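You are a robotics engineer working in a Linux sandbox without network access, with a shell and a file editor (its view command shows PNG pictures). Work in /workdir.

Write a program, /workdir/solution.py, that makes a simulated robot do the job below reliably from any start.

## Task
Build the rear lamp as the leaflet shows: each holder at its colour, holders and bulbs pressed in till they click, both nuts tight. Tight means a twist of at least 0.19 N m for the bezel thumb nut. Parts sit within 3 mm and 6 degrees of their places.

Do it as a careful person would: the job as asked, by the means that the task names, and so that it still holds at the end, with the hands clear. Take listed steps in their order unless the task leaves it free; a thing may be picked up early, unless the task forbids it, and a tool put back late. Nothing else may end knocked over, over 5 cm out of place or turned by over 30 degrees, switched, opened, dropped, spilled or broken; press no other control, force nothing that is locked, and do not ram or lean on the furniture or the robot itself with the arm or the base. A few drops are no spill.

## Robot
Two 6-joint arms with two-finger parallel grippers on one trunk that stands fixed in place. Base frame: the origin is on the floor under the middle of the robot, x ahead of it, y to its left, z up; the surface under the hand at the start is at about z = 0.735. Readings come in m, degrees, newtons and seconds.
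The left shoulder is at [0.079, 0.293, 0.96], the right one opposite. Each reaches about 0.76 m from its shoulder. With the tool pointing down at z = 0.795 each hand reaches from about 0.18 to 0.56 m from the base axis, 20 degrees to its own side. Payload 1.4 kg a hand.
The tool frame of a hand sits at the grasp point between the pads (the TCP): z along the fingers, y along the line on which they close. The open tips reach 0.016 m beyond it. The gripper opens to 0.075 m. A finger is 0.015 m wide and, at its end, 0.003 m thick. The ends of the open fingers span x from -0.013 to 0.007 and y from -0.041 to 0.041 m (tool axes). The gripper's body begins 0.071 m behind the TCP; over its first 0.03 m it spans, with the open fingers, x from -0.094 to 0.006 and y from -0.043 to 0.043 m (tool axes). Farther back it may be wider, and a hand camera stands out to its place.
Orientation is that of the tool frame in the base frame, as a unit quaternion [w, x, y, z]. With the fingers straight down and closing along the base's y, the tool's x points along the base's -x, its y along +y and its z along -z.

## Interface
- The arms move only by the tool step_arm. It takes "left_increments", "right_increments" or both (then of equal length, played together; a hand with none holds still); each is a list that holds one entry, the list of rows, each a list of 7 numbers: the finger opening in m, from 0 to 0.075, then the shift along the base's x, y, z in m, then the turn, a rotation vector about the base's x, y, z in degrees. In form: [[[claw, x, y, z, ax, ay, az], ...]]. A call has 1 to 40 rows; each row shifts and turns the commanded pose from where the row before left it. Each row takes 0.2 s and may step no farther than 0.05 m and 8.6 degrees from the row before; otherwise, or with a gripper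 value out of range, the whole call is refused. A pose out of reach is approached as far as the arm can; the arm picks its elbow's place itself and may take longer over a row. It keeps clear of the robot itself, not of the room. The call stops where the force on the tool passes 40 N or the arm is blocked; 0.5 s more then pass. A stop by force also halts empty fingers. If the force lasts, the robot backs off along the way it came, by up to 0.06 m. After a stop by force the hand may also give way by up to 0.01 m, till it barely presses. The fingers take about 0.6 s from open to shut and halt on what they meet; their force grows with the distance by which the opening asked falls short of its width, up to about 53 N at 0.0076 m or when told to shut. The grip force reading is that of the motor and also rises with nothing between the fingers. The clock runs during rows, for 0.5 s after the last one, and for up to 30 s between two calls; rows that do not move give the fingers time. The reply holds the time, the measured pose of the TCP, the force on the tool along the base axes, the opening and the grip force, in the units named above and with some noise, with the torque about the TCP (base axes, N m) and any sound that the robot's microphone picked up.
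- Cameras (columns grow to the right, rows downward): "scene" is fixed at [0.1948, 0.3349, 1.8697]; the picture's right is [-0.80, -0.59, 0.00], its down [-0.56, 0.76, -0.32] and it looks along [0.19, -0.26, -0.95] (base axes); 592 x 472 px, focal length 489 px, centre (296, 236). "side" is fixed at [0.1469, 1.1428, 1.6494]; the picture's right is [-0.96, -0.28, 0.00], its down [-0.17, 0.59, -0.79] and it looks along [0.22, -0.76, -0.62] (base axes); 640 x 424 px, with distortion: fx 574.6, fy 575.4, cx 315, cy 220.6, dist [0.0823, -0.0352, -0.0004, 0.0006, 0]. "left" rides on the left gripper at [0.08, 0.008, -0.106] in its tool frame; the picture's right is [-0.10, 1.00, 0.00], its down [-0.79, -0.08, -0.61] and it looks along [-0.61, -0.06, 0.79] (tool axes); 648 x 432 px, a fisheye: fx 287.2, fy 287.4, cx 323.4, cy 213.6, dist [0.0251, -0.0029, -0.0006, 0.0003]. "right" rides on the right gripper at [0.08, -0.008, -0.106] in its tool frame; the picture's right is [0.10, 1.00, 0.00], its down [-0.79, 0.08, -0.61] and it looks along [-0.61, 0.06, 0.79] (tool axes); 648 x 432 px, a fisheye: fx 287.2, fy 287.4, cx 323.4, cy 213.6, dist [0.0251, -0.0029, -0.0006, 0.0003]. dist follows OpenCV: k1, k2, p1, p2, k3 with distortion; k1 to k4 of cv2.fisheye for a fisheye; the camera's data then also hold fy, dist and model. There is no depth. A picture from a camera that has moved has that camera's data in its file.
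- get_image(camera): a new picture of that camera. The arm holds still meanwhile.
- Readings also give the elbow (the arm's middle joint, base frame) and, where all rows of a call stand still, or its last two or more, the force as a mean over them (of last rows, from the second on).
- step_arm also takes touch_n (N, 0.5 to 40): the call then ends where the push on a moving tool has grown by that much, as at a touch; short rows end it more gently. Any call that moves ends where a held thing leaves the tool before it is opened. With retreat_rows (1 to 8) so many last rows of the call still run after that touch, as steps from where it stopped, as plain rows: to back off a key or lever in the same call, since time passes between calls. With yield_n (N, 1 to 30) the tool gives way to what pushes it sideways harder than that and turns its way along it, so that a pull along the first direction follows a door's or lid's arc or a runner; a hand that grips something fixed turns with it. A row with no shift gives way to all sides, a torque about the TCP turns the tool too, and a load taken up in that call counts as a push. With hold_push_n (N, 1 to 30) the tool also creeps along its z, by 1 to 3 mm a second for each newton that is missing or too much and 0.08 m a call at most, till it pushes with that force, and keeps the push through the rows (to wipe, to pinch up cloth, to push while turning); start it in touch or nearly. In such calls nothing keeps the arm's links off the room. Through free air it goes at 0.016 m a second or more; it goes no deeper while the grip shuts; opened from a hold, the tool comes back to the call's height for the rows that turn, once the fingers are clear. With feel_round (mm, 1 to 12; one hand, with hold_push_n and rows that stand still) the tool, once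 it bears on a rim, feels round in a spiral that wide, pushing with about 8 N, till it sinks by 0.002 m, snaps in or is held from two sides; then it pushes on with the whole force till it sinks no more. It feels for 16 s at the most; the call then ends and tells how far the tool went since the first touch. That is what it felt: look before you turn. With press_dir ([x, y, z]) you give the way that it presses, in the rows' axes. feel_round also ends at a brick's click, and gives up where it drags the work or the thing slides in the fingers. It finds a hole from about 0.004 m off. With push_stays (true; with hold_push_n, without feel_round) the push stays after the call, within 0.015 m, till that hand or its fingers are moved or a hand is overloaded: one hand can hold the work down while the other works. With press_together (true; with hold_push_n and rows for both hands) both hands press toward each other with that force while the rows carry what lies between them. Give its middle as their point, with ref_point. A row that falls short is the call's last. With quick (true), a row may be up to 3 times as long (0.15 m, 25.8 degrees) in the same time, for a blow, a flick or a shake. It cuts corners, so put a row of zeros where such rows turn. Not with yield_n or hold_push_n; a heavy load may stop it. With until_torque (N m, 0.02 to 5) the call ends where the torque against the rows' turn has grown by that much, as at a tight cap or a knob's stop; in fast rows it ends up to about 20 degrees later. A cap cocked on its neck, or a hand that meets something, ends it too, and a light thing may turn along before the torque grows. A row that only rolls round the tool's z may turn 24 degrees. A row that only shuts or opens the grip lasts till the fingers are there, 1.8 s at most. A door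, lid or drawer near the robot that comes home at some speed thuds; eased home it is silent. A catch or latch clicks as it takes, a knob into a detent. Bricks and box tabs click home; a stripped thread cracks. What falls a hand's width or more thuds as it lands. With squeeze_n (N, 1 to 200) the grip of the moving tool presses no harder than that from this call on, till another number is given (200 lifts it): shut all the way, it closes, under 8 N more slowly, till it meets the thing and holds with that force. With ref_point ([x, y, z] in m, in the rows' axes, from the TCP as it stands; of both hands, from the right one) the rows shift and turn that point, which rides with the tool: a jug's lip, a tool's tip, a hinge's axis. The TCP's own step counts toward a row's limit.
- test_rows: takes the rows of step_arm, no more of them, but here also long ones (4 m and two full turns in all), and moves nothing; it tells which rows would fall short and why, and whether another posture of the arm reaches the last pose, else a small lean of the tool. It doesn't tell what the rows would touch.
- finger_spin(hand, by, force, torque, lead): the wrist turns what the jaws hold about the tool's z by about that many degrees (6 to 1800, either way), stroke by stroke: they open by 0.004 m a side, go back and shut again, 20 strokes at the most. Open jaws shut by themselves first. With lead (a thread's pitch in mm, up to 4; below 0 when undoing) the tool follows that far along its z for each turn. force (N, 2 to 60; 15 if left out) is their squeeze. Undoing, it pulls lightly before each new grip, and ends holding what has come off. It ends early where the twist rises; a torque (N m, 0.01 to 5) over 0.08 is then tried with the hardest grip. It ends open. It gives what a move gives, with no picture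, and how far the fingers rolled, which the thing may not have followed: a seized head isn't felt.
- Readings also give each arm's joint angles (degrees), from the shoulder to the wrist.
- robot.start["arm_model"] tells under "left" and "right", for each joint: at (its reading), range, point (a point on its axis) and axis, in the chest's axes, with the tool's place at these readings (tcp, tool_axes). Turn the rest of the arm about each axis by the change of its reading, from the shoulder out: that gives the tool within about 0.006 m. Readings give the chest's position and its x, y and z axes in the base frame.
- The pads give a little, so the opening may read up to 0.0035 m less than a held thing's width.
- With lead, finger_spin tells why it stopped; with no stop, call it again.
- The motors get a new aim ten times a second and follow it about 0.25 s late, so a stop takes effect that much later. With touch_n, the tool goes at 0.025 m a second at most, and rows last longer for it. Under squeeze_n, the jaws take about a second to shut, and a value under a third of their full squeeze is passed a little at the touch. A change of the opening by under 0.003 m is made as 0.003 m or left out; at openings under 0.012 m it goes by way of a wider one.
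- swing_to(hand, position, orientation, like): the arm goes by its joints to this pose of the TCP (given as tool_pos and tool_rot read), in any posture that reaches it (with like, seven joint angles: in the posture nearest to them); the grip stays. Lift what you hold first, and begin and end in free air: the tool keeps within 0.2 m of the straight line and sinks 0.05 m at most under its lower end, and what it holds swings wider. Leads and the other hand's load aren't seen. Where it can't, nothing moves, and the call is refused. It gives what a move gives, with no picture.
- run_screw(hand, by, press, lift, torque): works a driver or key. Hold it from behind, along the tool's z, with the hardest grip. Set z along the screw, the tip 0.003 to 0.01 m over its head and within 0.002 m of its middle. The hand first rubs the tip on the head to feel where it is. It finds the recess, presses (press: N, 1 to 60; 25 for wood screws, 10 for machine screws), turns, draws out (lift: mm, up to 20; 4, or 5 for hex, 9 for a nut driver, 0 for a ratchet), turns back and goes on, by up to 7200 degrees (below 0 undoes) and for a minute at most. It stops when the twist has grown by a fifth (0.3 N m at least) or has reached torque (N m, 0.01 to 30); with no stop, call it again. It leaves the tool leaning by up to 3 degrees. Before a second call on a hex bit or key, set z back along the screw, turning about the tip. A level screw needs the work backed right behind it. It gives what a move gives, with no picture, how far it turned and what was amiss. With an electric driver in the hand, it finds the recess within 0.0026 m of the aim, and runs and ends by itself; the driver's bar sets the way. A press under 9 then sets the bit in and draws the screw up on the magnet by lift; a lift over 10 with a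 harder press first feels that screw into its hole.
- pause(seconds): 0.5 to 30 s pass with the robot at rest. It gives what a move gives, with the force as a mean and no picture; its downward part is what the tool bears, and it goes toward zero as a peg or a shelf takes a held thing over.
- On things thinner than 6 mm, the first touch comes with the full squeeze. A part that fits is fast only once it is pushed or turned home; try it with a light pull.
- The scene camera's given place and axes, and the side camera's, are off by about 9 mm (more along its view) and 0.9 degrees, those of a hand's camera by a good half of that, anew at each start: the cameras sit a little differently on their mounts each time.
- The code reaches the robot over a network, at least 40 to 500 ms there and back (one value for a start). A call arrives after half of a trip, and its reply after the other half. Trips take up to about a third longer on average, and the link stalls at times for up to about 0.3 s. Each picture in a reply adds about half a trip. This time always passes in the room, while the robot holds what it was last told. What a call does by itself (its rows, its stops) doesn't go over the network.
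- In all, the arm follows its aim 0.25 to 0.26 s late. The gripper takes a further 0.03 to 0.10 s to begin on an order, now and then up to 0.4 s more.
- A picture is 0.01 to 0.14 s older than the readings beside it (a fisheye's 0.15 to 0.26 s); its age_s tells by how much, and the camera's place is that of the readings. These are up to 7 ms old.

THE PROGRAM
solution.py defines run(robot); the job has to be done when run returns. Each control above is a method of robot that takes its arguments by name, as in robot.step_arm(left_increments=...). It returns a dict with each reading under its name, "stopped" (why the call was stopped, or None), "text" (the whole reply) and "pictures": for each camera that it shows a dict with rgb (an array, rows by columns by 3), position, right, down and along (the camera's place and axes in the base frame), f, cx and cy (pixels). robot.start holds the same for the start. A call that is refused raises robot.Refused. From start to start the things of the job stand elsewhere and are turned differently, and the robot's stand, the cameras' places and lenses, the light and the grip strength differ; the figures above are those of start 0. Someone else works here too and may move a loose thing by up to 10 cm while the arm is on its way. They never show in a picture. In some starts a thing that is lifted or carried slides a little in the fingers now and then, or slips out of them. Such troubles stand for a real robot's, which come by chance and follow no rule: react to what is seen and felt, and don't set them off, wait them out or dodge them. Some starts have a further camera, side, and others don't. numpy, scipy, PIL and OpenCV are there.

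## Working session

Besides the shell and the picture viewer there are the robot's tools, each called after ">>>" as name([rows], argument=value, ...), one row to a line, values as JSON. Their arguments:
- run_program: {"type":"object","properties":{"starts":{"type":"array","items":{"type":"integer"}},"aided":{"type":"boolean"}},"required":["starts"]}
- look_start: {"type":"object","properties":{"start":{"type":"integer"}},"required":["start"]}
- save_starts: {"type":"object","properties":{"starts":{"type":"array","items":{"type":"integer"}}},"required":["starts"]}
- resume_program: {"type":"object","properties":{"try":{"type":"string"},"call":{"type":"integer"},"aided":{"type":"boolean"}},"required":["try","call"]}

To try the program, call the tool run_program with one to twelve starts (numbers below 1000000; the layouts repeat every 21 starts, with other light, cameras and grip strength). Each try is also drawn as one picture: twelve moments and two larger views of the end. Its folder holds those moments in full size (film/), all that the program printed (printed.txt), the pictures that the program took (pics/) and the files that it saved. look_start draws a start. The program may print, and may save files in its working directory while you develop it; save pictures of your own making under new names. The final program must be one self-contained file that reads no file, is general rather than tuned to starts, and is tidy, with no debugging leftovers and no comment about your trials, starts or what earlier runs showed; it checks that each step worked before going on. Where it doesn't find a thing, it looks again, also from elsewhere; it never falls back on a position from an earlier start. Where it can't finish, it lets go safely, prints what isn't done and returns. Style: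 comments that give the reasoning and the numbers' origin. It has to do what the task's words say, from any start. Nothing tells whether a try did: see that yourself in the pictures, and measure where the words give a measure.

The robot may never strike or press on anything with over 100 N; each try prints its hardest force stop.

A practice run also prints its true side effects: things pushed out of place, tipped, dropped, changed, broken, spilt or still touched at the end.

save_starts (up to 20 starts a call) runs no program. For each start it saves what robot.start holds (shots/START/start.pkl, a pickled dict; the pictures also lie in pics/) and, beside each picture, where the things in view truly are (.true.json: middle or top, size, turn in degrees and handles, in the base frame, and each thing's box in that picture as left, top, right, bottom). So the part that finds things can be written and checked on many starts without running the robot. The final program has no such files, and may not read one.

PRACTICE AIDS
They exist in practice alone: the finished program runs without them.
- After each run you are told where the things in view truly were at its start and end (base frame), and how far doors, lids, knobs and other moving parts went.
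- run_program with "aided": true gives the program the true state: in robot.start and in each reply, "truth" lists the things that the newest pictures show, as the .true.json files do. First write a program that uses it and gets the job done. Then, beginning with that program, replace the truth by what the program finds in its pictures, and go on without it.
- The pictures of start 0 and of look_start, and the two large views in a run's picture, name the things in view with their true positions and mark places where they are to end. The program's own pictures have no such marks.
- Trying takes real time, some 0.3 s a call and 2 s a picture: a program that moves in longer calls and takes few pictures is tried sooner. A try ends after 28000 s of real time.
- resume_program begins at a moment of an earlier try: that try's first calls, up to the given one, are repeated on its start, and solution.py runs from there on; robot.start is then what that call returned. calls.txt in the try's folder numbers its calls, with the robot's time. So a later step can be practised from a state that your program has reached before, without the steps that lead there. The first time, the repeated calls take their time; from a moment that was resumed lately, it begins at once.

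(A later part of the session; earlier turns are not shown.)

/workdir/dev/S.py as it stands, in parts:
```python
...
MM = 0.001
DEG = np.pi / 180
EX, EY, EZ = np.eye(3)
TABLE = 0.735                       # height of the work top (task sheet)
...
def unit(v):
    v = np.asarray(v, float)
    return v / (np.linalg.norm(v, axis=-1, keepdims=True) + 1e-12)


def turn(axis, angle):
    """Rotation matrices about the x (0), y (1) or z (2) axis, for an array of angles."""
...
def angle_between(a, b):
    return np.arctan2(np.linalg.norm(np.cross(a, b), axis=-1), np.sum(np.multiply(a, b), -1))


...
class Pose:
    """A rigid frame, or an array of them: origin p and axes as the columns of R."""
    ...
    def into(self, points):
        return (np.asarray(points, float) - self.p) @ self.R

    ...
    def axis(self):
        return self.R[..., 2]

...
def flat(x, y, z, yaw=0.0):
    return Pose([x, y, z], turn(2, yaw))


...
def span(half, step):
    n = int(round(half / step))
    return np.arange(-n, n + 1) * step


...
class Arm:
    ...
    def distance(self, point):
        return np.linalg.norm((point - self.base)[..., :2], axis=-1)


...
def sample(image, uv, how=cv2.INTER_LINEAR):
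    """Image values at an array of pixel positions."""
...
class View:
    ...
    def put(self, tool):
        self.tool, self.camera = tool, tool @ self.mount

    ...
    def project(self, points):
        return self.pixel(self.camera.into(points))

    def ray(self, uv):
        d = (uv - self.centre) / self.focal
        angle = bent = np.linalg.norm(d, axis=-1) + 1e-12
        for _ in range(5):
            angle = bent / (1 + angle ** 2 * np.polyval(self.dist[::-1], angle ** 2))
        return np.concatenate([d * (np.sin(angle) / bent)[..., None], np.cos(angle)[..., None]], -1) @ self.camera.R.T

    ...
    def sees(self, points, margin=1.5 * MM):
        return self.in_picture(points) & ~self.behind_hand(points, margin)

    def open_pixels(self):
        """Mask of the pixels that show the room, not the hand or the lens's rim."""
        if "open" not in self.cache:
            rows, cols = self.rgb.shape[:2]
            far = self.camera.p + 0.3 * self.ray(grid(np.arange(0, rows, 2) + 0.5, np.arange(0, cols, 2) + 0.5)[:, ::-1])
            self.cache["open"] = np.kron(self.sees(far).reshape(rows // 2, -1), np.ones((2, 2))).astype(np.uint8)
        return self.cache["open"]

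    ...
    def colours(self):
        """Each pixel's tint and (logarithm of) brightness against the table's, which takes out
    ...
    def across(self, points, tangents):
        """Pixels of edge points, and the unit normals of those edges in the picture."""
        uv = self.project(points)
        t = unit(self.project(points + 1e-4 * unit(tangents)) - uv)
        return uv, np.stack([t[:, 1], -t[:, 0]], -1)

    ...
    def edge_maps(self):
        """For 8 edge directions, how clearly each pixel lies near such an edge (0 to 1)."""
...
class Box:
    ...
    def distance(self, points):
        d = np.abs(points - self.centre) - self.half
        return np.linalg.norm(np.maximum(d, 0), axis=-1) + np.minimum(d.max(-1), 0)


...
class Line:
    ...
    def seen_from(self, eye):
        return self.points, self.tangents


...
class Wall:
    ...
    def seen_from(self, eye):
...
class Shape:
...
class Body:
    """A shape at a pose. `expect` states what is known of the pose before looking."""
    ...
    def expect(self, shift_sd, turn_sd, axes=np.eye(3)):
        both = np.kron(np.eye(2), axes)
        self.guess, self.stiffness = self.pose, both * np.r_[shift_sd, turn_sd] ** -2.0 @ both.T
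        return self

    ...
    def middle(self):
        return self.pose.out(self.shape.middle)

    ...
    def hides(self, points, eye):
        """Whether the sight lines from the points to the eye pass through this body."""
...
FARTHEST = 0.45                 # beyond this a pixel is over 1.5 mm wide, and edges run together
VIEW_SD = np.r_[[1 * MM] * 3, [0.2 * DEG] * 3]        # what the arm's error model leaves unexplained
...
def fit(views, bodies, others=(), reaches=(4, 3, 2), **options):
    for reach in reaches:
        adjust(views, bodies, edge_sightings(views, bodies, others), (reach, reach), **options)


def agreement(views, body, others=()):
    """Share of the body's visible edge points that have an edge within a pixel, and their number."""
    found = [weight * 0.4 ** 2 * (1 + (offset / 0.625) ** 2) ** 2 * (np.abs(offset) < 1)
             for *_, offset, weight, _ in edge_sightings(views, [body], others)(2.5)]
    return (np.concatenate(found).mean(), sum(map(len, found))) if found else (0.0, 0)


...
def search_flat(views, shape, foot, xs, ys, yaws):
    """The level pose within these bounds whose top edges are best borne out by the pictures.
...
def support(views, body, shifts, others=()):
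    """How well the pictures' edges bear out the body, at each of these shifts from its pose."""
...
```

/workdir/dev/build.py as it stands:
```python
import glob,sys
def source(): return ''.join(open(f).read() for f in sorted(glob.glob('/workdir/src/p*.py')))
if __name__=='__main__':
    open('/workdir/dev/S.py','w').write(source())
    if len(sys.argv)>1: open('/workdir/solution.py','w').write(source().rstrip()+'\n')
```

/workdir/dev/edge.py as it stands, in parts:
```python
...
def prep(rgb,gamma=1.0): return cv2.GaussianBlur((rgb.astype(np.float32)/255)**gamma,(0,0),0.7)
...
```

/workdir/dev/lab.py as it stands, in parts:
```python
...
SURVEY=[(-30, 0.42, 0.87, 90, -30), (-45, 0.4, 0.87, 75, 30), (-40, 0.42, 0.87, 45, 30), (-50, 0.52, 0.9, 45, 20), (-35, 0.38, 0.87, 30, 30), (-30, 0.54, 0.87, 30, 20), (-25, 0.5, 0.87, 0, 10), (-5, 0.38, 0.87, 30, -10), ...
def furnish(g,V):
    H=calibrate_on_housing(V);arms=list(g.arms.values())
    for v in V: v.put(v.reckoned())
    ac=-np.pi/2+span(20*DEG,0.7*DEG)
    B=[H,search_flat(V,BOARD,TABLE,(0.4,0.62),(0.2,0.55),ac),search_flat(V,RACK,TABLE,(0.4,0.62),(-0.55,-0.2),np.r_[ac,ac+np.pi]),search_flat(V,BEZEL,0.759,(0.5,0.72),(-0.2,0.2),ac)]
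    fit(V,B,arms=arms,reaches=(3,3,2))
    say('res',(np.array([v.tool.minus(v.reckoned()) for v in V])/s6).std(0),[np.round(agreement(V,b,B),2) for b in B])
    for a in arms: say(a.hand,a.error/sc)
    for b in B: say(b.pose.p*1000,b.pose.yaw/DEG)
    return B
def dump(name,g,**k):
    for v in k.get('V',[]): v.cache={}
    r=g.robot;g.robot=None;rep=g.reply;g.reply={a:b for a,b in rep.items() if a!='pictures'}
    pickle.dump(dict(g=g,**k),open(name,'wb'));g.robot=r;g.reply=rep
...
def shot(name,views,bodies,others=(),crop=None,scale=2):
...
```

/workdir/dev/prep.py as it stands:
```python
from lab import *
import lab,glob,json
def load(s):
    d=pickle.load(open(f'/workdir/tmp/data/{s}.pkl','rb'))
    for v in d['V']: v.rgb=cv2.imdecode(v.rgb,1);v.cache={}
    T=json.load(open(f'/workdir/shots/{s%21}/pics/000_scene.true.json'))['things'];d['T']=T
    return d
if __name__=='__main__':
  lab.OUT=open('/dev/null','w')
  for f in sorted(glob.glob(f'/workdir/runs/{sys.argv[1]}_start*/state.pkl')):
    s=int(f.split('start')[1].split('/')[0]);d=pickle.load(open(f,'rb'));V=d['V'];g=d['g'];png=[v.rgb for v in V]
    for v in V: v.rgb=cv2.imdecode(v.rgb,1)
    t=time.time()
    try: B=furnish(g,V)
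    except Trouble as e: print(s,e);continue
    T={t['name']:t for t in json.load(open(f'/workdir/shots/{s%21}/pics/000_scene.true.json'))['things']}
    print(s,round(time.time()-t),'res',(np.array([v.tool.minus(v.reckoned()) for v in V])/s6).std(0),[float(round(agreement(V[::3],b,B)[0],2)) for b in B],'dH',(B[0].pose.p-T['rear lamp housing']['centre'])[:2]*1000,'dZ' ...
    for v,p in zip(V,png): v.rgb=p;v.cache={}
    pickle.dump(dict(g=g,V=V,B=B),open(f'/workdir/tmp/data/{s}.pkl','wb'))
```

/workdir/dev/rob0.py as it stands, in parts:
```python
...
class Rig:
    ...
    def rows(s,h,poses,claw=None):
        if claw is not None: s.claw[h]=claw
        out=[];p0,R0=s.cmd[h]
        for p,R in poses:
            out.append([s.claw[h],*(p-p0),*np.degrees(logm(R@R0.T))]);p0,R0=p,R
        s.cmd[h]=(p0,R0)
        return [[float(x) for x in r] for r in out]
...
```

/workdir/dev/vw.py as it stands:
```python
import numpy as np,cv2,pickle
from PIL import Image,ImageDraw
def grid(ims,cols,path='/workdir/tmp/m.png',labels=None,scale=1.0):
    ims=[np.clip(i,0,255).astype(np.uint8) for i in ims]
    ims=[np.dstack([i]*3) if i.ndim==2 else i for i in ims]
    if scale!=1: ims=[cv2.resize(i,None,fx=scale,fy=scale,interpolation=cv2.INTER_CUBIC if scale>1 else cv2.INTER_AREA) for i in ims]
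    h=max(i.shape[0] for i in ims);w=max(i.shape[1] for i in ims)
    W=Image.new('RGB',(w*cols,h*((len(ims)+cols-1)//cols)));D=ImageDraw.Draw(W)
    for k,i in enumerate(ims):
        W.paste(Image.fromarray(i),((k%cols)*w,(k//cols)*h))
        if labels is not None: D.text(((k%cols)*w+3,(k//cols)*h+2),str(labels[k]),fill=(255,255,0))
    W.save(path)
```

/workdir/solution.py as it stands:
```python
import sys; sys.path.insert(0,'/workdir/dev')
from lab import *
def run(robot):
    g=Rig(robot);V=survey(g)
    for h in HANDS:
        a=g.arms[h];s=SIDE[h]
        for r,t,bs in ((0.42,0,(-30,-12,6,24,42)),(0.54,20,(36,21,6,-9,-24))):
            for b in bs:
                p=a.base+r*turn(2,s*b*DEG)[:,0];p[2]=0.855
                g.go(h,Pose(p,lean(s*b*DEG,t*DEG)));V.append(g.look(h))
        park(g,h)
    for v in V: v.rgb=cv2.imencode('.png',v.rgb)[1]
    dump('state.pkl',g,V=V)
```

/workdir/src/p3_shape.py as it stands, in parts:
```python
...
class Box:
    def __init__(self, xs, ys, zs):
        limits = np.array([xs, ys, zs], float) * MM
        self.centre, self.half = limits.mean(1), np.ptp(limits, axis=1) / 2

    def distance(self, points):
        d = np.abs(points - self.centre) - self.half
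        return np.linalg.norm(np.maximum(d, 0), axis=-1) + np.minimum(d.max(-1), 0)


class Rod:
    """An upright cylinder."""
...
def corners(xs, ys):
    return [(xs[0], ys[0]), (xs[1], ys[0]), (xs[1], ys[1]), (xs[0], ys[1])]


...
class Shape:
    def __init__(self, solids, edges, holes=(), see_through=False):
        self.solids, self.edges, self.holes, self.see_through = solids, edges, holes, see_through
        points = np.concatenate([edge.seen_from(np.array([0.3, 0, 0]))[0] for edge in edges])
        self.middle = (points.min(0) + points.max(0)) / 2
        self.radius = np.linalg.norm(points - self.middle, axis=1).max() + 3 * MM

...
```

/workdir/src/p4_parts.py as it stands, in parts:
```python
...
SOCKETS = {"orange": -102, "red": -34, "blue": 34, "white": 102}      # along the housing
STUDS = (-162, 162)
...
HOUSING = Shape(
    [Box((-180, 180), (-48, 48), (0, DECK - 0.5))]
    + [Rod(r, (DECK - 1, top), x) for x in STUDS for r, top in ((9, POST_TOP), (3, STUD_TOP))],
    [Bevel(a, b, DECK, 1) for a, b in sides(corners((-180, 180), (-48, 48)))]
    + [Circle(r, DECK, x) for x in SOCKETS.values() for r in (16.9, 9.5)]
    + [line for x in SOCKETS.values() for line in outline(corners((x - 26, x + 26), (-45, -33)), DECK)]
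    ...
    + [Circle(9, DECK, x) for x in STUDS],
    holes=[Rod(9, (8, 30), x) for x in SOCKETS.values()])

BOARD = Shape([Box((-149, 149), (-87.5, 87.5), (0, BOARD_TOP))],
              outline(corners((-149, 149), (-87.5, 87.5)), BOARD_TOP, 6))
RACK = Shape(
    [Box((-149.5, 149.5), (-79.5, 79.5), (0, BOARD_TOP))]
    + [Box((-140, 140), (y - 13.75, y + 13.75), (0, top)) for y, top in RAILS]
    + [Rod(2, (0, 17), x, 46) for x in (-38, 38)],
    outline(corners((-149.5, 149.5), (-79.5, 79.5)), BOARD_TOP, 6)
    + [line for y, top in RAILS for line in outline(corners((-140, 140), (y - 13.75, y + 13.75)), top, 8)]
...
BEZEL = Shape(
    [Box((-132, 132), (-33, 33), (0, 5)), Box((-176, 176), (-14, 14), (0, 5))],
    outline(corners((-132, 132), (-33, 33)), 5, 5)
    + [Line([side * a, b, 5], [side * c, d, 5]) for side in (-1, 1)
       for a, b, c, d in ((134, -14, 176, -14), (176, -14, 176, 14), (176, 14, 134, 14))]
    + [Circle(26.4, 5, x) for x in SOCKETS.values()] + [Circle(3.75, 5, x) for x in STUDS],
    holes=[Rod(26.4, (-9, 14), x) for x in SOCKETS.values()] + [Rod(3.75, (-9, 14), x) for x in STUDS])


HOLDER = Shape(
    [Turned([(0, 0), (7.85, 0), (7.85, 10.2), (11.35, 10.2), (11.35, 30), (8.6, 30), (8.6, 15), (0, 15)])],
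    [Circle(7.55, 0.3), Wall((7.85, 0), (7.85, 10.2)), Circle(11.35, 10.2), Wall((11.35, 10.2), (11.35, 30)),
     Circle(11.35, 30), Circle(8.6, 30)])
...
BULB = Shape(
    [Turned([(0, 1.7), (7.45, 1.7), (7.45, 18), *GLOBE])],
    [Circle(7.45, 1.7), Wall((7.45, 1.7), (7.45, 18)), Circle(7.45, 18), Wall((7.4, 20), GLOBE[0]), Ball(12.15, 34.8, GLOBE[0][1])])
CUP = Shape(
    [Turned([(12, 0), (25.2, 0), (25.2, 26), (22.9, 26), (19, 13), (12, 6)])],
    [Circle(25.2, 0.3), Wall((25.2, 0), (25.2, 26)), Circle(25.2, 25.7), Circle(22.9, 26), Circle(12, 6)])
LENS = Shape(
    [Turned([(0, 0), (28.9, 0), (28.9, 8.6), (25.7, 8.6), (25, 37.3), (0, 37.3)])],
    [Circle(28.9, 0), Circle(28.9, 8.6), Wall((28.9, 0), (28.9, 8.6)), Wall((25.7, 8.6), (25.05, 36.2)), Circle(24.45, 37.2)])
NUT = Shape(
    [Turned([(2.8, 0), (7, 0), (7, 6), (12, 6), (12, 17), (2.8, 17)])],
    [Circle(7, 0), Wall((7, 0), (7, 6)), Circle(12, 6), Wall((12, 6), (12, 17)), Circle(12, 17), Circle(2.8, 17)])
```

View /workdir/tmp/m.png

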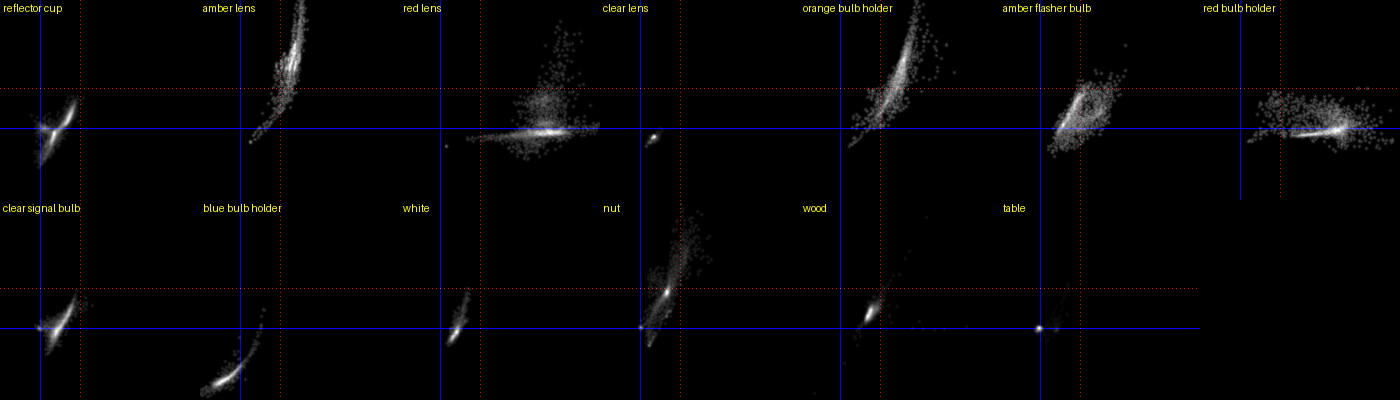

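```bash
cd /workdir && cat >> src/p4_parts.py <<'E'
def directions(step):
    """Frames whose z axes cover the sphere, about `step` apart."""
    tilts = np.linspace(0, np.pi, int(round(np.pi / step)) + 1)
    pairs = np.concatenate([grid([t], np.linspace(0, 2 * np.pi, max(1, int(2 * np.pi * np.sin(t) / step)), endpoint=False))
                            for t in tilts])
    return turn(2, pairs[:, 1]) @ turn(1, pairs[:, 0])


class Kind:
    """A kind of round part, and how it is held: by its axis at height `grip`, which lies
    `depth` beyond the TCP. `seat` is its underside's height in the finished lamp."""

    def __init__(self, name, shape, grip, depth, squeeze, seat):
        self.name, self.shape, self.squeeze = name, shape, squeeze
        self.grip, self.depth, self.seat = grip * MM, depth * MM, seat * MM
        section = shape.solids[0].section
        self.width = 2 * (0.05 - shape.distance(np.array([0.05, 0, self.grip])))
        self.length = np.ptp(section[:, 1])
        self.middle = EZ * (section[:, 1].min() + self.length / 2)
        hull = section[cv2.convexHull(np.float32(section), returnPoints=False)[:, 0]]
        self.skin = np.concatenate([turn(2, np.arange(12) * np.pi / 6)[..., 0] * r + EZ * z for r, z in hull])
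        cells = grid(*[span(0.03, self.width / 7)] * 3) + self.middle
        radius = np.interp(cells[:, 2], *np.transpose([(z, 0.05 - shape.distance(np.array([0.05, 0, z])))
                                                       for z in np.linspace(*self.middle[2] + np.array([-0.42, 0.42]) * self.length, 20)]), 0, 0)
        self.core = self.thinned(cells[np.hypot(cells[:, 0], cells[:, 1]) < 0.85 * radius], 32)
        self.outlines = np.array([self.outline(tilt) for tilt in np.linspace(0, np.pi, 37)])

    @staticmethod
    def thinned(rows, n):
        return rows[np.linspace(0, len(rows) - 1, n).astype(int)]

    def outline(self, tilt):
        """The edges that show from this angle off the axis, at a usual distance."""
        eye = self.middle + 0.2 * turn(1, tilt)[:, 2]
        points, tangents, _ = self.shape.seen_from(eye)
        return self.thinned(np.c_[points, tangents][~Body(self.shape, Pose()).hides(points, eye)], 56)


KINDS = {kind.name: kind for kind in (
    Kind("holder", HOLDER, grip=22, depth=10, squeeze=200, seat=10),
    Kind("cup", CUP, grip=18, depth=8, squeeze=25, seat=20),
    Kind("bulb", BULB, grip=34.8, depth=8, squeeze=30, seat=24.5),
    Kind("lens", LENS, grip=26, depth=8, squeeze=25, seat=40),
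    Kind("nut", NUT, grip=11.5, depth=10, squeeze=30, seat=54))}

# What there is, in the order in which it is looked for: big things first, as they hide small ones.
STOCK = {("lens", "amber"): 1, ("lens", "red"): 2, ("lens", "clear"): 1, ("cup", "grey"): 4,
         **{("holder", colour): 1 for colour in SOCKETS}, ("nut", "brass"): 2, ("bulb", "amber"): 1, ("bulb", "clear"): 3}


class Part(Body):
    def __init__(self, sort, pose):
        self.sort, self.kind = sort, KINDS[sort[0]]
        super().__init__(self.kind.shape, pose)

    def __str__(self):
        return " ".join(self.sort[::-1])


E
cat > src/p5b_parts.py <<'E'
# Tints against the table's: middle, direction of the long axis (degrees), long and short spread.
PAINTS = {"table": ((-0.01, 0), 0, 0.04, 0.04), "wood": ((0.375, -0.18), -60, 0.07, 0.028),
          "grey": ((0.18, 0.08), -63, 0.08, 0.04), "orange": ((0.71, -0.75), -75, 0.28, 0.09),
          "red": ((1.2, 0.02), 0, 0.27, 0.13), "blue": ((-0.18, 0.62), 0, 0.12, 0.13),
          "brass": ((0.32, -0.5), -72, 0.18, 0.055), "amber": ((0.62, -0.14), -45, 0.16, 0.1)}
PAINT_OF = {"white": "grey", "clear": "grey", ("lens", "amber"): "orange"}


def paint_of(sort):
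    return list(PAINTS).index(PAINT_OF.get(sort) or PAINT_OF.get(sort[1], sort[1]))


def paint_maps(view):
    """For each paint, the chance that a pixel shows it (0 to 255)."""
    if "paints" not in view.cache:
        tints = cv2.GaussianBlur(view.colours[..., :2], (0, 0), 0.8)
        odds = []
        for middle, way, *sd in PAINTS.values():
            d = (tints - np.float32(middle)) @ np.float32(turn(2, way * DEG)[:2, :2] / sd)
            odds.append((1 + np.sum(d * d, -1) / 6) ** -4 / np.float32(np.sqrt(np.prod(sd))))
        view.cache["paints"] = (255 * np.array(odds) / (sum(odds) + 0.01)).astype(np.uint8)
    return view.cache["paints"]


def room_distance(points, bodies):
    """Distance of points to the table or the nearest of the bodies (up to 15 mm for these)."""
    gap = points[..., 2] - TABLE
    for body in bodies:
        near = np.sum((points - body.middle) ** 2, -1) < (body.shape.radius + 15 * MM) ** 2
        if near.any():
            gap[near] = np.minimum(gap[near], body.distance(points[near]))
    return gap


class Votes:
    """Cells of space over the table, each with the share of views that show each paint there."""
    CELL = 4 * MM

    def __init__(self, views, xs, ys):
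        axes = np.arange(*xs, self.CELL), np.arange(*ys, self.CELL), TABLE + np.arange(6 * MM, 50 * MM, 1.5 * self.CELL)
        self.size, self.cells = tuple(map(len, axes)), grid(*axes)
        votes, self.weight = np.zeros((len(PAINTS), len(self.cells)), np.float32), np.zeros(len(self.cells), np.float32)
        for view in views:
            reach = np.linalg.norm(self.cells - view.camera.p, axis=1)
            near = np.nonzero(reach < 0.34)[0]
            uv = view.project(self.cells[near])
            shown = sample(view.open_pixels(), uv, cv2.INTER_NEAREST) > 0
            near, (col, row) = near[shown], np.round(uv[shown]).astype(int).T
            votes[:, near] += paint_maps(view)[:, row, col] / 255 * (0.2 / reach[near]) ** 2
            self.weight[near] += (0.2 / reach[near]) ** 2
        self.share = votes / (self.weight + 0.3)

    def peaks(self, sort, bodies, count):
        """Places where a part of this sort may be, likeliest first."""
        share = self.share[paint_of(sort)].copy()
        some = share > 0.05
        share[some] *= room_distance(self.cells[some], bodies) > 2 * MM
        blur = KINDS[sort[0]].width / 4 / self.CELL
        share = ndimage.gaussian_filter(share.reshape(self.size), (blur, blur, 1), mode="constant")
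        tops = np.nonzero(((share == ndimage.maximum_filter(share, (5, 5, 9))) & (share > 0.06)).ravel())[0]
        return self.cells[tops[np.argsort(-share.ravel()[tops])][:count]]


def views_of(views, point, radius, count=7):
    """The nearest views that show a ball round the point."""
    ball = point + radius * np.r_[np.eye(3), -np.eye(3)[:2]]
    ranked = sorted((np.linalg.norm(view.camera.p - point) / (view.sees(ball).mean() ** 2 + 1e-3), i) for i, view in enumerate(views))
    return [views[i] for reach, i in ranked[:count] if reach < FARTHEST]


def likely_poses(views, sort, centre, reach, bodies, count=3):
    """Tries a part in every direction and at every shift within reach against the pictures'
    edges and paints. A small shift only slides its outline, so each view is scored once."""
    kind, frames = KINDS[sort[0]], directions(14 * DEG)
    shifts = grid(span(reach, 1.5 * MM), span(reach, 1.5 * MM), span(12 * MM, 2 * MM))
    score = np.zeros((len(frames), len(shifts)), np.float32)
    for view in views:
        toward = unit(view.camera.p - centre) @ frames
        R = frames @ turn(2, np.arctan2(toward[:, 1], toward[:, 0]))
        outline = kind.outlines[np.round(np.arccos(np.clip(toward[:, 2], -1, 1)) / np.pi * 36).astype(int)]
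        pose = Pose(centre - R @ kind.middle, R)
        uv, normal = view.across(pose.out(outline[..., :3]).reshape(-1, 3), (outline[..., 3:] @ np.swapaxes(R, 1, 2)).reshape(-1, 3))
        way = np.round(np.arctan2(normal[:, 1], normal[:, 0]) * 8 / np.pi).astype(int).reshape(len(R), -1) % 8
        slide = np.round(view.project(centre + shifts) - view.project(centre)).astype(int)
        low, size, pad = slide.min(0), np.ptp(slide, axis=0) + 1, 200
        shown = view.open_pixels()
        maps = np.concatenate([view.edge_maps(), paint_maps(view)[None, paint_of(sort)]]) * shown + 60 * (1 - shown)
        windows = np.lib.stride_tricks.sliding_window_view(np.pad(maps, ((0, 0), (pad, pad), (pad, pad)), constant_values=60), size[::-1], (1, 2))
        for layer, pixels, weight in ((way, uv.reshape(len(R), -1, 2), 0.7), (8, view.project(pose.out(kind.core)), 0.3)):
            corner = np.clip(np.round(pixels).astype(int) + low + pad, 0, np.array(windows.shape[2:0:-1]) - 1)
            total = windows[layer, corner[..., 1], corner[..., 0]].sum(1, dtype=np.uint16)
            score += total[:, slide[:, 1] - low[1], slide[:, 0] - low[0]] * np.float32(weight / 255 / pixels.shape[1] / len(views))
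    best = np.argpartition(-score, 12, axis=1)[:, :12].ravel()
    which = np.repeat(np.arange(len(frames)), 12)
    poses = Pose(centre + shifts[best] - frames[which] @ kind.middle, frames[which])
    gap = room_distance(poses.out(kind.skin), bodies).min(1)       # it rests on something
    score = score[which, best] - 0.02 * np.maximum(np.abs(gap) / MM - 2.5, 0)
    found = []
    for k in np.argsort(-score):
        if len(found) < count and all(angle_between(poses[k].axis, pose.axis) > 40 * DEG for _, pose in found):
            found.append((score[k], poses[k]))
    return found


def paint_share(views, part, others):
    """How much of what shows of the part has its paint."""
    points, shares = part.pose.out(part.kind.core), []
    for view in views:
        shown = view.sees(points)
        for body in others:
            shown &= ~body.hides(points, view.camera.p)
        shares += list(sample(paint_maps(view)[paint_of(part.sort)], view.project(points[shown])) / 255)
    return np.mean(shares) if shares else 0.0


FIXED = VIEW_SD / 100


def refine(views, part, others, reaches=(3, 2)):
    """Fits a part to views that stay as they are, and rates the result (0 to 1)."""
    tools = [view.tool for view in views]
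    fit(views, [part], others, reaches, view_sd=VIEW_SD / 2)
    edges, paint = agreement(views, part, others)[0], paint_share(views, part, others)
    for view, tool in zip(views, tools):
        view.put(tool)
    gap = room_distance(part.pose.out(part.kind.skin), others).min()
    part.detail = (edges, paint, gap / MM)
    return 0.7 * edges + 0.3 * paint - 0.03 * max(abs(gap) / MM - 2, 0)


def find_parts(views, wanted, bodies, xs, ys):
    """The wanted parts (sort: number) that show within the bounds, beside the known bodies."""
    votes, found = Votes(views, xs, ys), []
    for sort, number in wanted.items():
        kind, rated = KINDS[sort[0]], []
        for centre in votes.peaks(sort, bodies + found, 2 * number + 3):
            near, others = views_of(views, centre, kind.width / 2), [b for b in bodies + found if b.distance(centre) < 0.06]
            if len(near) < 2:
                continue
            poses = likely_poses(near, sort, centre, 10.5 * MM, others)
            for score, pose in poses:
                if score > max(0.2, poses[0][0] - 0.06):
                    part = Part(sort, pose).expect([3 * MM] * 3, [8 * DEG] * 3)
                    part.score = score
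                    part.rating = refine(near, part, others)
                    rated.append((part.rating, part))
        find_parts.log += [p for _, p in rated]
        for rating, part in sorted(rated, key=lambda r: -r[0]):
            apart = all(np.linalg.norm(part.middle - p.middle) > 0.4 * (kind.width + p.kind.width) for p in found)
            if rating > 0.3 and apart and sum(p.sort == sort for p in found) < number:
                found.append(part)
    return found


E
python3 dev/build.py; cd dev && cat > u6.py <<'E'
from prep import *
import vw
def crops(V,p,B,n=2):
    half=int(p.shape.radius*287/0.2*1.25);U=views_of(V,p.middle,0.012,n)
    return [cv2.resize(i,(130,130),interpolation=cv2.INTER_AREA) for i in shot(None,U,[p],[b for b in B if b is not p],(p.middle,half),3)]
if __name__=='__main__':
  for s in [int(a) for a in sys.argv[1:]]:
    d=load(s);V=d['V'];B=d['B'];off=np.r_[(B[0].pose.p-d['T'][0]['centre'])[:2],0];find_parts.log=[]
    t=time.time();F=find_parts(V,STOCK,B,(0.28,0.8),(-0.68,0.72));print('==',s,len(F),round(time.time()-t))
    out=[]
    for p in F:
        T=[t for t in d['T'] if (p.sort[0] in t['name'].split()[-1])]
        e=[(np.linalg.norm(p.middle-off-t['centre'])*1000,t) for t in T];e=min(e,key=lambda x:x[0]) if e else (99,None)
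        tilt=np.degrees(np.arccos(p.pose.axis[2]));rest=[q.rating for q in find_parts.log if q.sort==p.sort and q not in F and all(np.linalg.norm(q.middle-f.middle)>0.012 for f in F)]
        out.append(f"{p.sort[1][:2]}{p.sort[0][0]} {p.rating:.2f}/{max(rest+[0]):.2f} "+(f"e{e[0]:.0f},{tilt-e[1]['tilt']:.0f}" if e[0]<30 else f't{tilt:.0f}'))
    print(' | '.join(out),flush=True)
    pickle.dump((F,find_parts.log),open(f'../tmp/data/F{s}.pkl','wb'))
  vw.grid([i for p in F for i in crops(V,p,B+F)],12)
E
python3 u6.py 106
```

```text
== 106 18 27
aml 0.83/0.26 e1,1 | rel 0.88/0.23 e1,0 | rel 0.82/0.23 e0,0 | cll 0.84/0.37 e2,0 | grc 0.66/0.55 t141 | grc 0.48/0.55 t96 | grc 0.42/0.55 t58 | grc 0.39/0.55 t84 | orh 0.64/0.37 e3,-4 | reh 0.86/0.40 e1,-0 | blh 0.81/0.37 e1,1 | whh 0.48/0.45 t98 | brn 0.73/0.37 t7 | brn 0.71/0.37 t45 | amb 0.65/0.45 e3,13 | clb 0.48/0.43 t140 | clb 0.46/0.43 t82 | clb 0.45/0.43 t71
```

View /workdir/tmp/m.png

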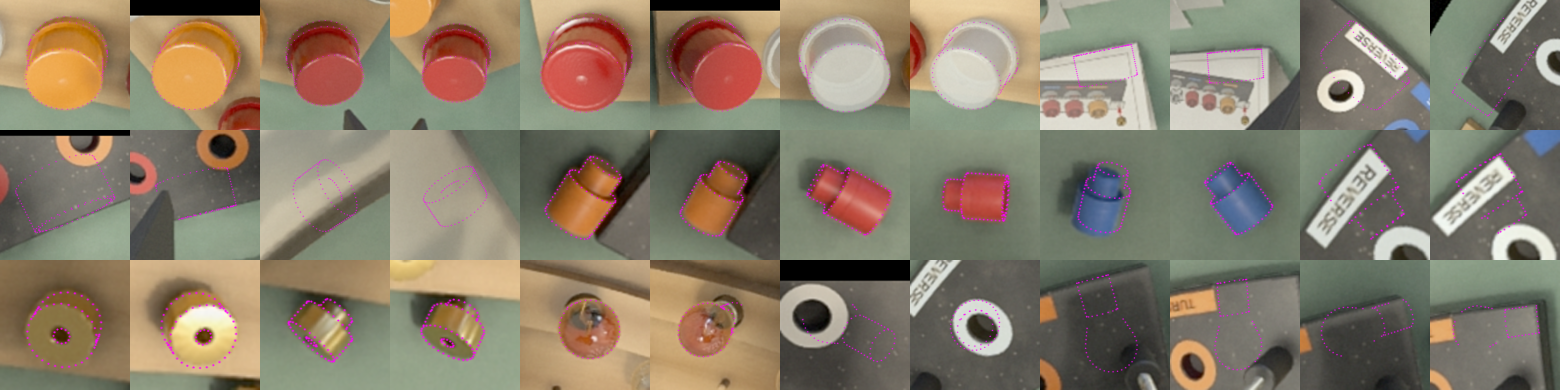

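```bash
cd /workdir/dev && cat > u7.py <<'E'
from prep import *
import vw
d=load(107);V=d['V'];bz=d['B'][3]
ims=[]
for p,n in ((bz.pose.out([-0.19,0.1,0]),2),(bz.pose.out([0.19,0.1,0]),1)):
    ims+=shot(None,views_of(V,p,0.04,n),[],crop=(p,125),scale=2)
for p in (bz.pose.out([-0.06,0,-0.01]),bz.pose.out([0.0,0,-0.01]),bz.pose.out([0.07,0,-0.01])):
    U=sorted(views_of(V,p,0.03,6),key=lambda v:unit(v.camera.p-p)[2]);ims+=shot(None,U[-1:] if len(ims)==4 else U[:1],[],crop=(p,62),scale=4)
vw.grid(ims,3)
E
python3 u7.py
```

```text
(no output)
```

View /workdir/tmp/m.png

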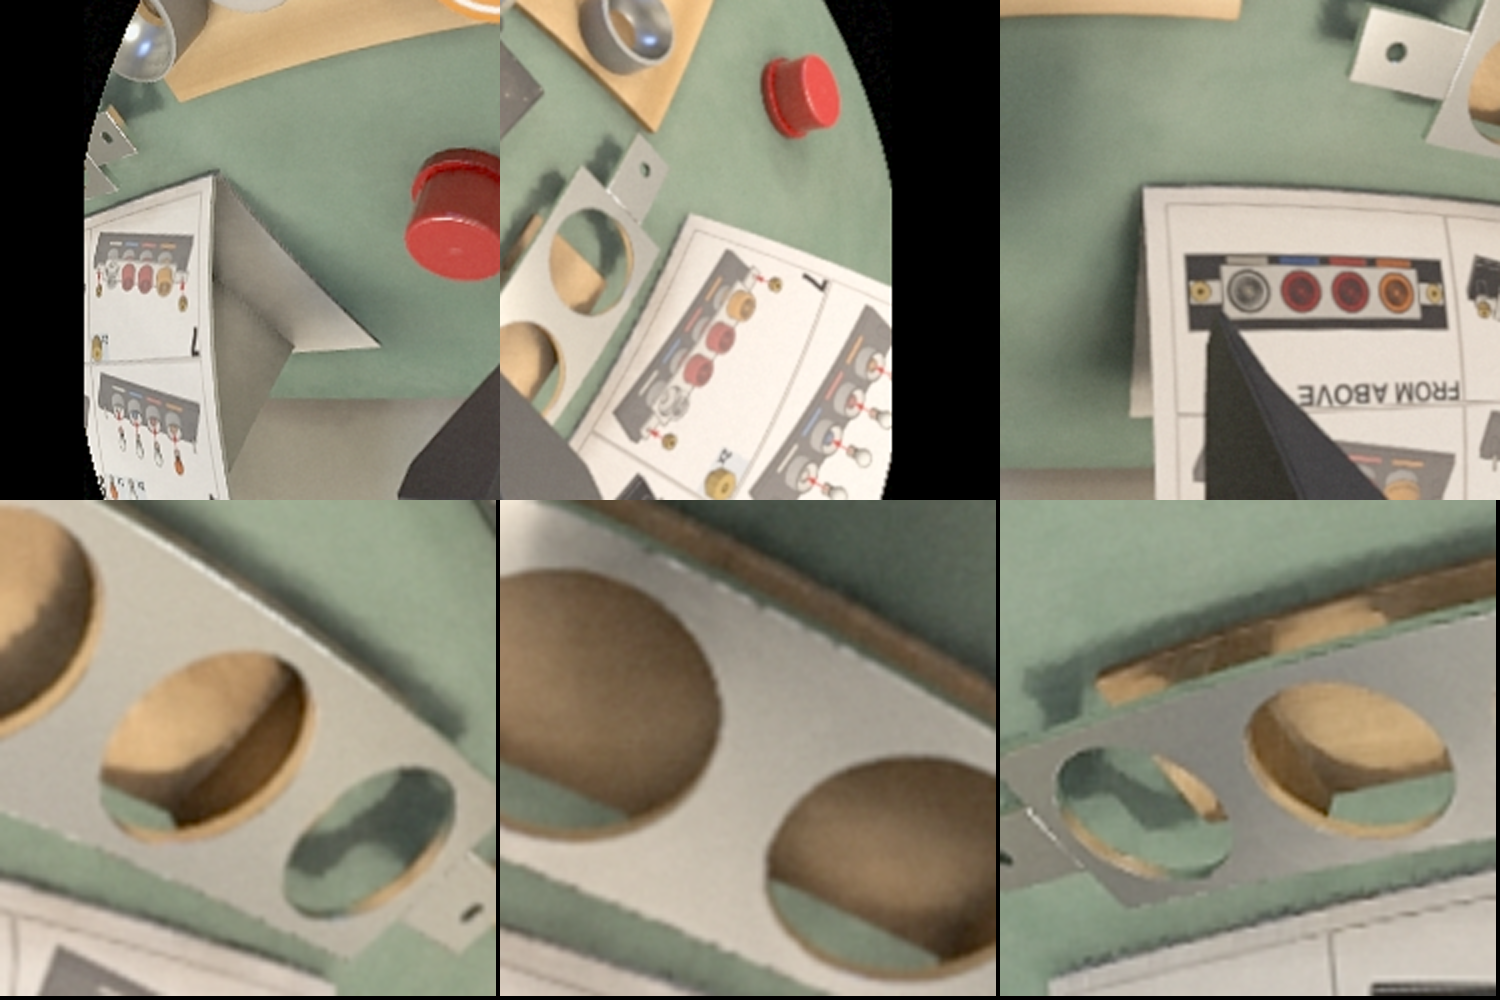

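```bash
cd /workdir/dev && cat > u8.py <<'E'
from prep import *
from u6 import crops
import vw
def easel(w,lam):
    s,c=np.sin(lam*DEG),np.cos(lam*DEG)
    return Shape([Box((-w,w),(5,140),(0,2))],[Line([-w,0,2],[w,0,2],5)]+[Line([x,0,2],[x,200*s,2+200*c],6) for x in (-w,w)])
for s in (107,112,114,109):
    d=load(s);V=d['V'];bz=d['B'][3]
    L=search_flat(V,easel(210,30),TABLE,bz.pose.p[0]+np.array([0.03,0.15]),bz.pose.p[1]+np.array([-.12,.12]),-np.pi/2+span(20*DEG,0.5*DEG))
    best=[]
    U=[v for v in V if L.distance(v.camera.p)<0.35][::2]
    for w in range(200,222,3):
        for lam in range(20,50,3):
            b=Body(easel(w,lam),L.pose);sc_=support(U,b,span(0.02,0.002)[:,None]*L.pose.R[:,0]);best.append((round(float(sc_.max()),3),w,lam,int(sc_.argmax())))
    print(s,L.pose.p,L.pose.yaw/DEG,bz.pose.p,bz.pose.yaw/DEG,sorted(best)[-3:])
E
python3 u8.py
```

```text
107 [ 0.63 -0.11  0.73] -87.5 [ 0.56 -0.08  0.76] -91.31151898241893 [(0.844, 209, 29, 9), (0.845, 209, 26, 10), (0.853, 212, 26, 9)]
112 [0.62 0.01 0.73] -89.0 [0.56 0.11 0.76] -90.04948024956836 [(0.834, 212, 29, 11), (0.838, 209, 26, 10), (0.855, 209, 29, 10)]
114 [0.7  0.07 0.73] -87.5 [0.61 0.06 0.76] -88.74542376273912 [(0.697, 215, 29, 12), (0.706, 212, 29, 10), (0.71, 209, 29, 9)]
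109 [ 0.71 -0.06  0.73] -83.5 [0.62 0.05 0.76] -87.63191065731723 [(0.784, 209, 32, 12), (0.786, 209, 29, 12), (0.79, 212, 26, 12)]
```

```bash
cd /workdir && python3 - <<'E'
def sub(f,a,b,n=1):
    s=open(f).read();assert s.count(a)>=1,(f,a);open(f,'w').write(s.replace(a,b,n))
f='src/p3_shape.py'
sub(f,'''    def __init__(self, xs, ys, zs):
        limits = np.array([xs, ys, zs], float) * MM
        self.centre, self.half = limits.mean(1), np.ptp(limits, axis=1) / 2

    def distance(self, points):
        d = np.abs(points - self.centre) - self.half
        return np.linalg.norm(np.maximum(d, 0), axis=-1) + np.minimum(d.max(-1), 0)
''','''    def __init__(self, xs, ys, zs, R=np.eye(3)):
        limits = np.array([xs, ys, zs], float) * MM
        self.centre, self.half, self.R = limits.mean(1), np.ptp(limits, axis=1) / 2, R

    def distance(self, points):
        d = np.abs(points @ self.R - self.centre) - self.half
        return np.linalg.norm(np.maximum(d, 0), axis=-1) + np.minimum(d.max(-1), 0)

    def met_by(self, eye, rays):
        ends = (self.centre - eye @ self.R + np.array([[[-1]], [[1]]]) * (self.half + MM)) / (rays @ self.R + 1e-12)
        return np.maximum(ends.min(0).max(-1), 0) < ends.max(0).min(-1)
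''')
sub(f,'''    def __init__(self, solids, edges, holes=(), see_through=False):
        self.solids, self.edges, self.holes, self.see_through = solids, edges, holes, see_through
''','''    def __init__(self, solids, edges, holes=(), grey=False):
        self.solids, self.edges, self.holes, self.grey = solids, edges, holes, grey
''')
f='src/p4_parts.py'
sub(f,"holes=[Rod(9, (8, 30), x) for x in SOCKETS.values()])","holes=[Rod(9, (8, 30), x) for x in SOCKETS.values()], grey=True)")
sub(f,'''for x in STUDS])


HOLDER''','''for x in STUDS], grey=True)

BEZEL_LIES = 24                                                       # on its rest, over the table
REST = Shape([Box((-111, 111), (-32, 32), (0, 6))] + [Box((x - 6, x + 6), (-32, 32), (0, BEZEL_LIES)) for x in (-68, 68)],
             outline(corners((-111, 111), (-32, 32)), 6))

LEANING = turn(0, -29 * DEG)                                          # the leaflet, an A3 sheet on an easel
LEAFLET = Shape([Box((-210, 210), (0, 6), (0, 297), LEANING), Box((-210, 210), (0, 150), (0, 3))],
                [Line([-210, 0, 2], [210, 0, 2], 5)] + [Line([x, 0, 2], LEANING @ [x, 0, 297], 6) for x in (-210, 210)], grey=True)

HOLDER''')
f='src/p5b_parts.py'
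sub(f,'''def room_distance(''','''def blank_out(view, bodies):
    """Takes the grey furniture out of a view's grey paint, so that grey parts stand out."""
    rows, cols = view.rgb.shape[:2]
    rays = view.ray(grid(np.arange(0, rows, 2) + 0.5, np.arange(0, cols, 2) + 0.5)[:, ::-1])
    met = np.any([box.met_by(body.pose.into(view.camera.p), rays @ body.pose.R)
                  for body in bodies if body.shape.grey for box in body.shape.solids if isinstance(box, Box)], 0)
    paint_maps(view)[list(PAINTS).index("grey")] *= np.kron(~met.reshape(rows // 2, -1), np.ones((2, 2), bool))


def room_distance(''')
sub(f,'''        share = ndimage.gaussian_filter(share.reshape(self.size), (blur, blur, 1), mode="constant")
''','''        inner, outer = (ndimage.gaussian_filter(share.reshape(self.size), (b, b, 1), mode="nearest") for b in (blur, 2.5 * blur))
        share = inner - outer
''')
sub(f,"share > 0.06)","share > 0.03)")
sub(f,'''    votes, found = Votes(views, xs, ys), []
''','''    for view in views:
        blank_out(view, bodies)
    votes, found = Votes(views, xs, ys), []
''')
sub('dev/lab.py',"    fit(V,B,arms=arms,reaches=(3,3,2))\n","    fit(V,B,arms=arms,reaches=(3,3,2))\n    B+=more(V,B)\n")
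sub('dev/lab.py',"def furnish(","""def more(V,B):
    bz=B[3].pose;L=search_flat(V,LEAFLET,TABLE,bz.p[0]+np.array([0.03,0.15]),bz.p[1]+np.array([-.2,.2]),-np.pi/2+span(20*DEG,0.5*DEG))
    fit(V[::2],[L],B,view_sd=FIXED)
    return [L,Body(REST,flat(*bz.p[:2],TABLE,bz.yaw))]
def furnish(""")
sub('dev/prep.py',"    return d\n","""    d['B']=[Body(sh,b.pose) for sh,b in zip((HOUSING,BOARD,RACK,BEZEL,LEAFLET,REST),d['B'])]
    return d
""")
E
python3 dev/build.py; cd dev; python3 prep.py 010 | cut -c1-110 & cd /workdir/dev; wait; (python3 u6.py 107 108 109 110 111 > ../tmp/o1 & python3 u6.py 112 113 114 115 116 106 > ../tmp/o2; wait); cat ../tmp/o1 ../tmp/o2
```

```text
106 16 res [0.38 0.54 0.26 0.04 0.06 0.09] [0.86, 0.66, 0.81, 0.83, 0.37, 0.43] dH [-5.41 -2.36] dZ [-5.93 -1.
107 15 res [0.39 0.46 0.2  0.06 0.06 0.07] [0.83, 0.82, 0.77, 0.81, 0.81, 0.39] dH [-4.88  3.9 ] dZ [-4.81  5.
108 16 res [0.63 0.83 0.54 0.08 0.09 0.12] [0.79, 0.59, 0.64, 0.7, 0.73, 0.38] dH [-1.72  4.49] dZ [-2.23  5.3
109 16 res [0.31 0.52 0.21 0.04 0.06 0.07] [0.86, 0.67, 0.78, 0.84, 0.71, 0.39] dH [-0.2  -3.94] dZ [-0.47 -4.
110 16 res [0.4  0.59 0.28 0.06 0.07 0.07] [0.83, 0.61, 0.78, 0.79, 0.64, 0.32] dH [ 1.72 -3.37] dZ [ 1.82 -4.
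111 16 res [0.41 0.56 0.44 0.05 0.12 0.08] [0.8, 0.74, 0.61, 0.74, 0.59, 0.37] dH [-10.37  -4.64] dZ [-11.04  
112 16 res [0.45 0.57 0.21 0.07 0.07 0.11] [0.85, 0.77, 0.79, 0.75, 0.82, 0.36] dH [-6.53 -3.32] dZ [-7.06 -3.
113 15 res [0.42 0.6  0.4  0.04 0.06 0.07] [0.9, 0.79, 0.81, 0.82, 0.77, 0.41] dH [2.84 5.36] dZ [2.56 6.06]
114 16 res [0.45 0.5  0.27 0.06 0.09 0.09] [0.85, 0.72, 0.65, 0.81, 0.73, 0.5] dH [-10.63   0.77] dZ [-10.71  
115 16 res [0.4  0.47 0.28 0.04 0.05 0.08] [0.82, 0.73, 0.76, 0.8, 0.66, 0.53] dH [-2.4   0.85] dZ [-2.33  0.8
116 17 res [0.47 0.71 0.31 0.06 0.07 0.08] [0.86, 0.78, 0.76, 0.82, 0.8, 0.25] dH [-5.96  0.5 ] dZ [-6.07  0.3
== 107 18 47
aml 0.82/0.43 e1,1 | rel 0.77/0.36 e5,0 | rel 0.47/0.36 e17,16 | cll 0.82/0.27 e1,0 | grc 0.73/0.35 e1,1 | grc 0.67/0.35 e3,1 | grc 0.63/0.35 e3,6 | grc 0.58/0.35 e3,1 | orh 0.69/0.41 e2,4 | reh 0.89/0.47 e2,1 | blh 0.83/0.38 e2,-2 | whh 0.89/0.42 t0 | brn 0.79/0.31 t8 | brn 0.74/0.31 t1 | amb 0.71/0.68 t55 | clb 0.66/0.52 e3,-2 | clb 0.58/0.52 e3,-9 | clb 0.57/0.52 t2
== 108 18 50
aml 0.68/0.29 e6,-1 | rel 0.56/0.35 e10,13 | rel 0.54/0.35 e8,11 | cll 0.57/0.21 t2 | grc 0.59/0.45 e5,1 | grc 0.52/0.45 t126 | grc 0.50/0.45 e8,12 | grc 0.50/0.45 t124 | orh 0.78/0.52 e2,2 | reh 0.83/0.55 e4,0 | blh 0.70/0.38 e5,3 | whh 0.77/0.41 t0 | brn 0.75/0.53 t2 | brn 0.54/0.53 t140 | amb 0.68/0.66 t122 | clb 0.54/0.60 t154 | clb 0.52/0.60 e4,9 | clb 0.51/0.60 t98
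== 109 18 50
aml 0.47/0.23 e8,12 | rel 0.58/0.30 e7,10 | rel 0.51/0.30 e9,13 | cll 0.49/0.37 e25,56 | grc 0.76/0.39 e1,0 | grc 0.63/0.39 e4,-1 | grc 0.49/0.39 e17,139 | grc 0.49/0.39 e7,13 | orh 0.87/0.34 e2,0 | reh 0.86/0.51 e4,-1 | blh 0.82/0.42 e4,-3 | whh 0.89/0.72 t0 | brn 0.80/0.51 t1 | brn 0.78/0.51 t6 | amb 0.67/0.63 t121 | clb 0.65/0.57 t39 | clb 0.62/0.57 t82 | clb 0.59/0.57 e5,-7
== 110 18 41
aml 0.47/0.23 e8,12 | rel 0.70/0.28 e1,-2 | rel 0.55/0.28 e12,-1 | cll 0.76/0.44 e3,1 | grc 0.81/0.35 e4,0 | grc 0.73/0.35 e4,0 | grc 0.49/0.35 e10,166 | grc 0.47/0.35 e8,167 | orh 0.81/0.32 e2,-2 | reh 0.79/0.61 e3,-2 | blh 0.86/0.43 e4,-0 | whh 0.85/0.58 t1 | brn 0.71/0.33 t2 | brn 0.63/0.33 t15 | amb 0.67/0.65 t119 | clb 0.50/0.60 e5,11 | clb 0.48/0.60 e5,41 | clb 0.48/0.60 t167
== 111 17 45
aml 0.46/0.27 e8,12 | rel 0.95/0.48 e3,1 | rel 0.51/0.48 e8,12 | cll 0.51/0.22 e13,41 | grc 0.67/0.41 e2,0 | grc 0.46/0.41 e13,137 | grc 0.43/0.41 e16,42 | grc 0.42/0.41 e8,167 | orh 0.69/0.45 e3,1 | reh 0.69/0.43 e4,2 | blh 0.82/0.39 e5,-2 | whh 0.88/0.55 t1 | brn 0.48/0.29 t140 | brn 0.43/0.29 t152 | amb 0.65/0.63 t122 | clb 0.44/0.48 t85 | clb 0.42/0.48 t152
== 112 16 44
aml 0.52/0.00 e8,15 | rel 0.52/0.47 e9,13 | rel 0.51/0.47 e7,12 | cll 0.54/0.39 e5,12 | grc 0.79/0.41 e2,-1 | grc 0.44/0.41 e10,15 | grc 0.41/0.41 e17,137 | grc 0.39/0.41 e8,13 | orh 0.74/0.38 e2,2 | reh 0.80/0.68 e2,-2 | blh 0.79/0.41 e2,-1 | whh 0.87/0.60 t0 | brn 0.88/0.43 t3 | brn 0.81/0.43 t8 | amb 0.66/0.64 e3,14 | clb 0.61/0.59 e4,-1
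== 113 18 41
aml 0.78/0.33 e4,-0 | rel 0.77/0.40 e6,-0 | rel 0.47/0.40 e10,13 | cll 0.64/0.33 e5,0 | grc 0.85/0.26 e4,0 | grc 0.78/0.26 e3,0 | grc 0.48/0.26 e7,12 | grc 0.47/0.26 e12,166 | orh 0.84/0.43 e3,1 | reh 0.91/0.27 e4,0 | blh 0.80/0.35 e5,3 | whh 0.87/0.54 t90 | brn 0.77/0.11 t7 | brn 0.72/0.11 t9 | amb 0.71/0.67 t119 | clb 0.63/0.53 e4,1 | clb 0.52/0.53 e6,14 | clb 0.50/0.53 t83
== 114 18 47
aml 0.53/0.19 e14,41 | rel 0.88/0.45 e2,1 | rel 0.60/0.45 e6,10 | cll 0.56/0.39 e9,14 | grc 0.77/0.40 e1,0 | grc 0.49/0.40 e16,139 | grc 0.45/0.40 e7,13 | grc 0.43/0.40 e7,13 | orh 0.88/0.54 e1,1 | reh 0.89/0.65 e1,1 | blh 0.84/0.41 e2,1 | whh 0.85/0.50 t0 | brn 0.48/0.38 t170 | brn 0.43/0.38 t138 | amb 0.68/0.67 t121 | clb 0.58/0.51 t83 | clb 0.57/0.51 t163 | clb 0.44/0.51 t152
== 115 18 42
aml 0.52/0.37 e7,13 | rel 0.77/0.55 e1,1 | rel 0.57/0.55 t151 | cll 0.78/0.43 e1,1 | grc 0.73/0.52 e1,0 | grc 0.71/0.52 e1,1 | grc 0.60/0.52 e7,0 | grc 0.54/0.52 t140 | orh 0.76/0.53 e1,-4 | reh 0.77/0.44 e1,1 | blh 0.93/0.43 e1,1 | whh 0.91/0.47 t0 | brn 0.85/0.45 t3 | brn 0.68/0.45 t55 | amb 0.64/0.61 t121 | clb 0.56/0.56 e2,-0 | clb 0.51/0.56 t154 | clb 0.46/0.56 t138
== 116 17 44
aml 0.52/0.23 e15,41 | rel 0.79/0.35 e2,-1 | rel 0.46/0.35 e30,53 | cll 0.59/0.27 e16,41 | grc 0.75/0.36 e1,0 | grc 0.71/0.36 e1,0 | grc 0.50/0.36 e13,120 | grc 0.44/0.36 e17,137 | orh 0.76/0.71 e1,-4 | reh 0.84/0.74 e1,-2 | blh 0.77/0.38 e1,2 | whh 0.87/0.54 t1 | brn 0.59/0.39 t22 | brn 0.52/0.39 t24 | amb 0.69/0.57 t121 | clb 0.54/0.56 e3,1 | clb 0.48/0.56 e2,-1
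== 106 18 34
aml 0.51/0.22 e9,13 | rel 0.52/0.32 e9,14 | rel 0.50/0.32 e15,41 | cll 0.53/0.48 e12,27 | grc 0.51/0.41 t31 | grc 0.46/0.41 e16,140 | grc 0.44/0.41 e9,14 | grc 0.44/0.41 e16,138 | orh 0.73/0.41 e2,-2 | reh 0.86/0.59 e1,-0 | blh 0.84/0.41 e1,-1 | whh 0.90/0.50 t0 | brn 0.75/0.37 t6 | brn 0.67/0.37 t43 | amb 0.78/0.77 t97 | clb 0.63/0.66 t75 | clb 0.47/0.66 e4,13 | clb 0.47/0.66 t152
```

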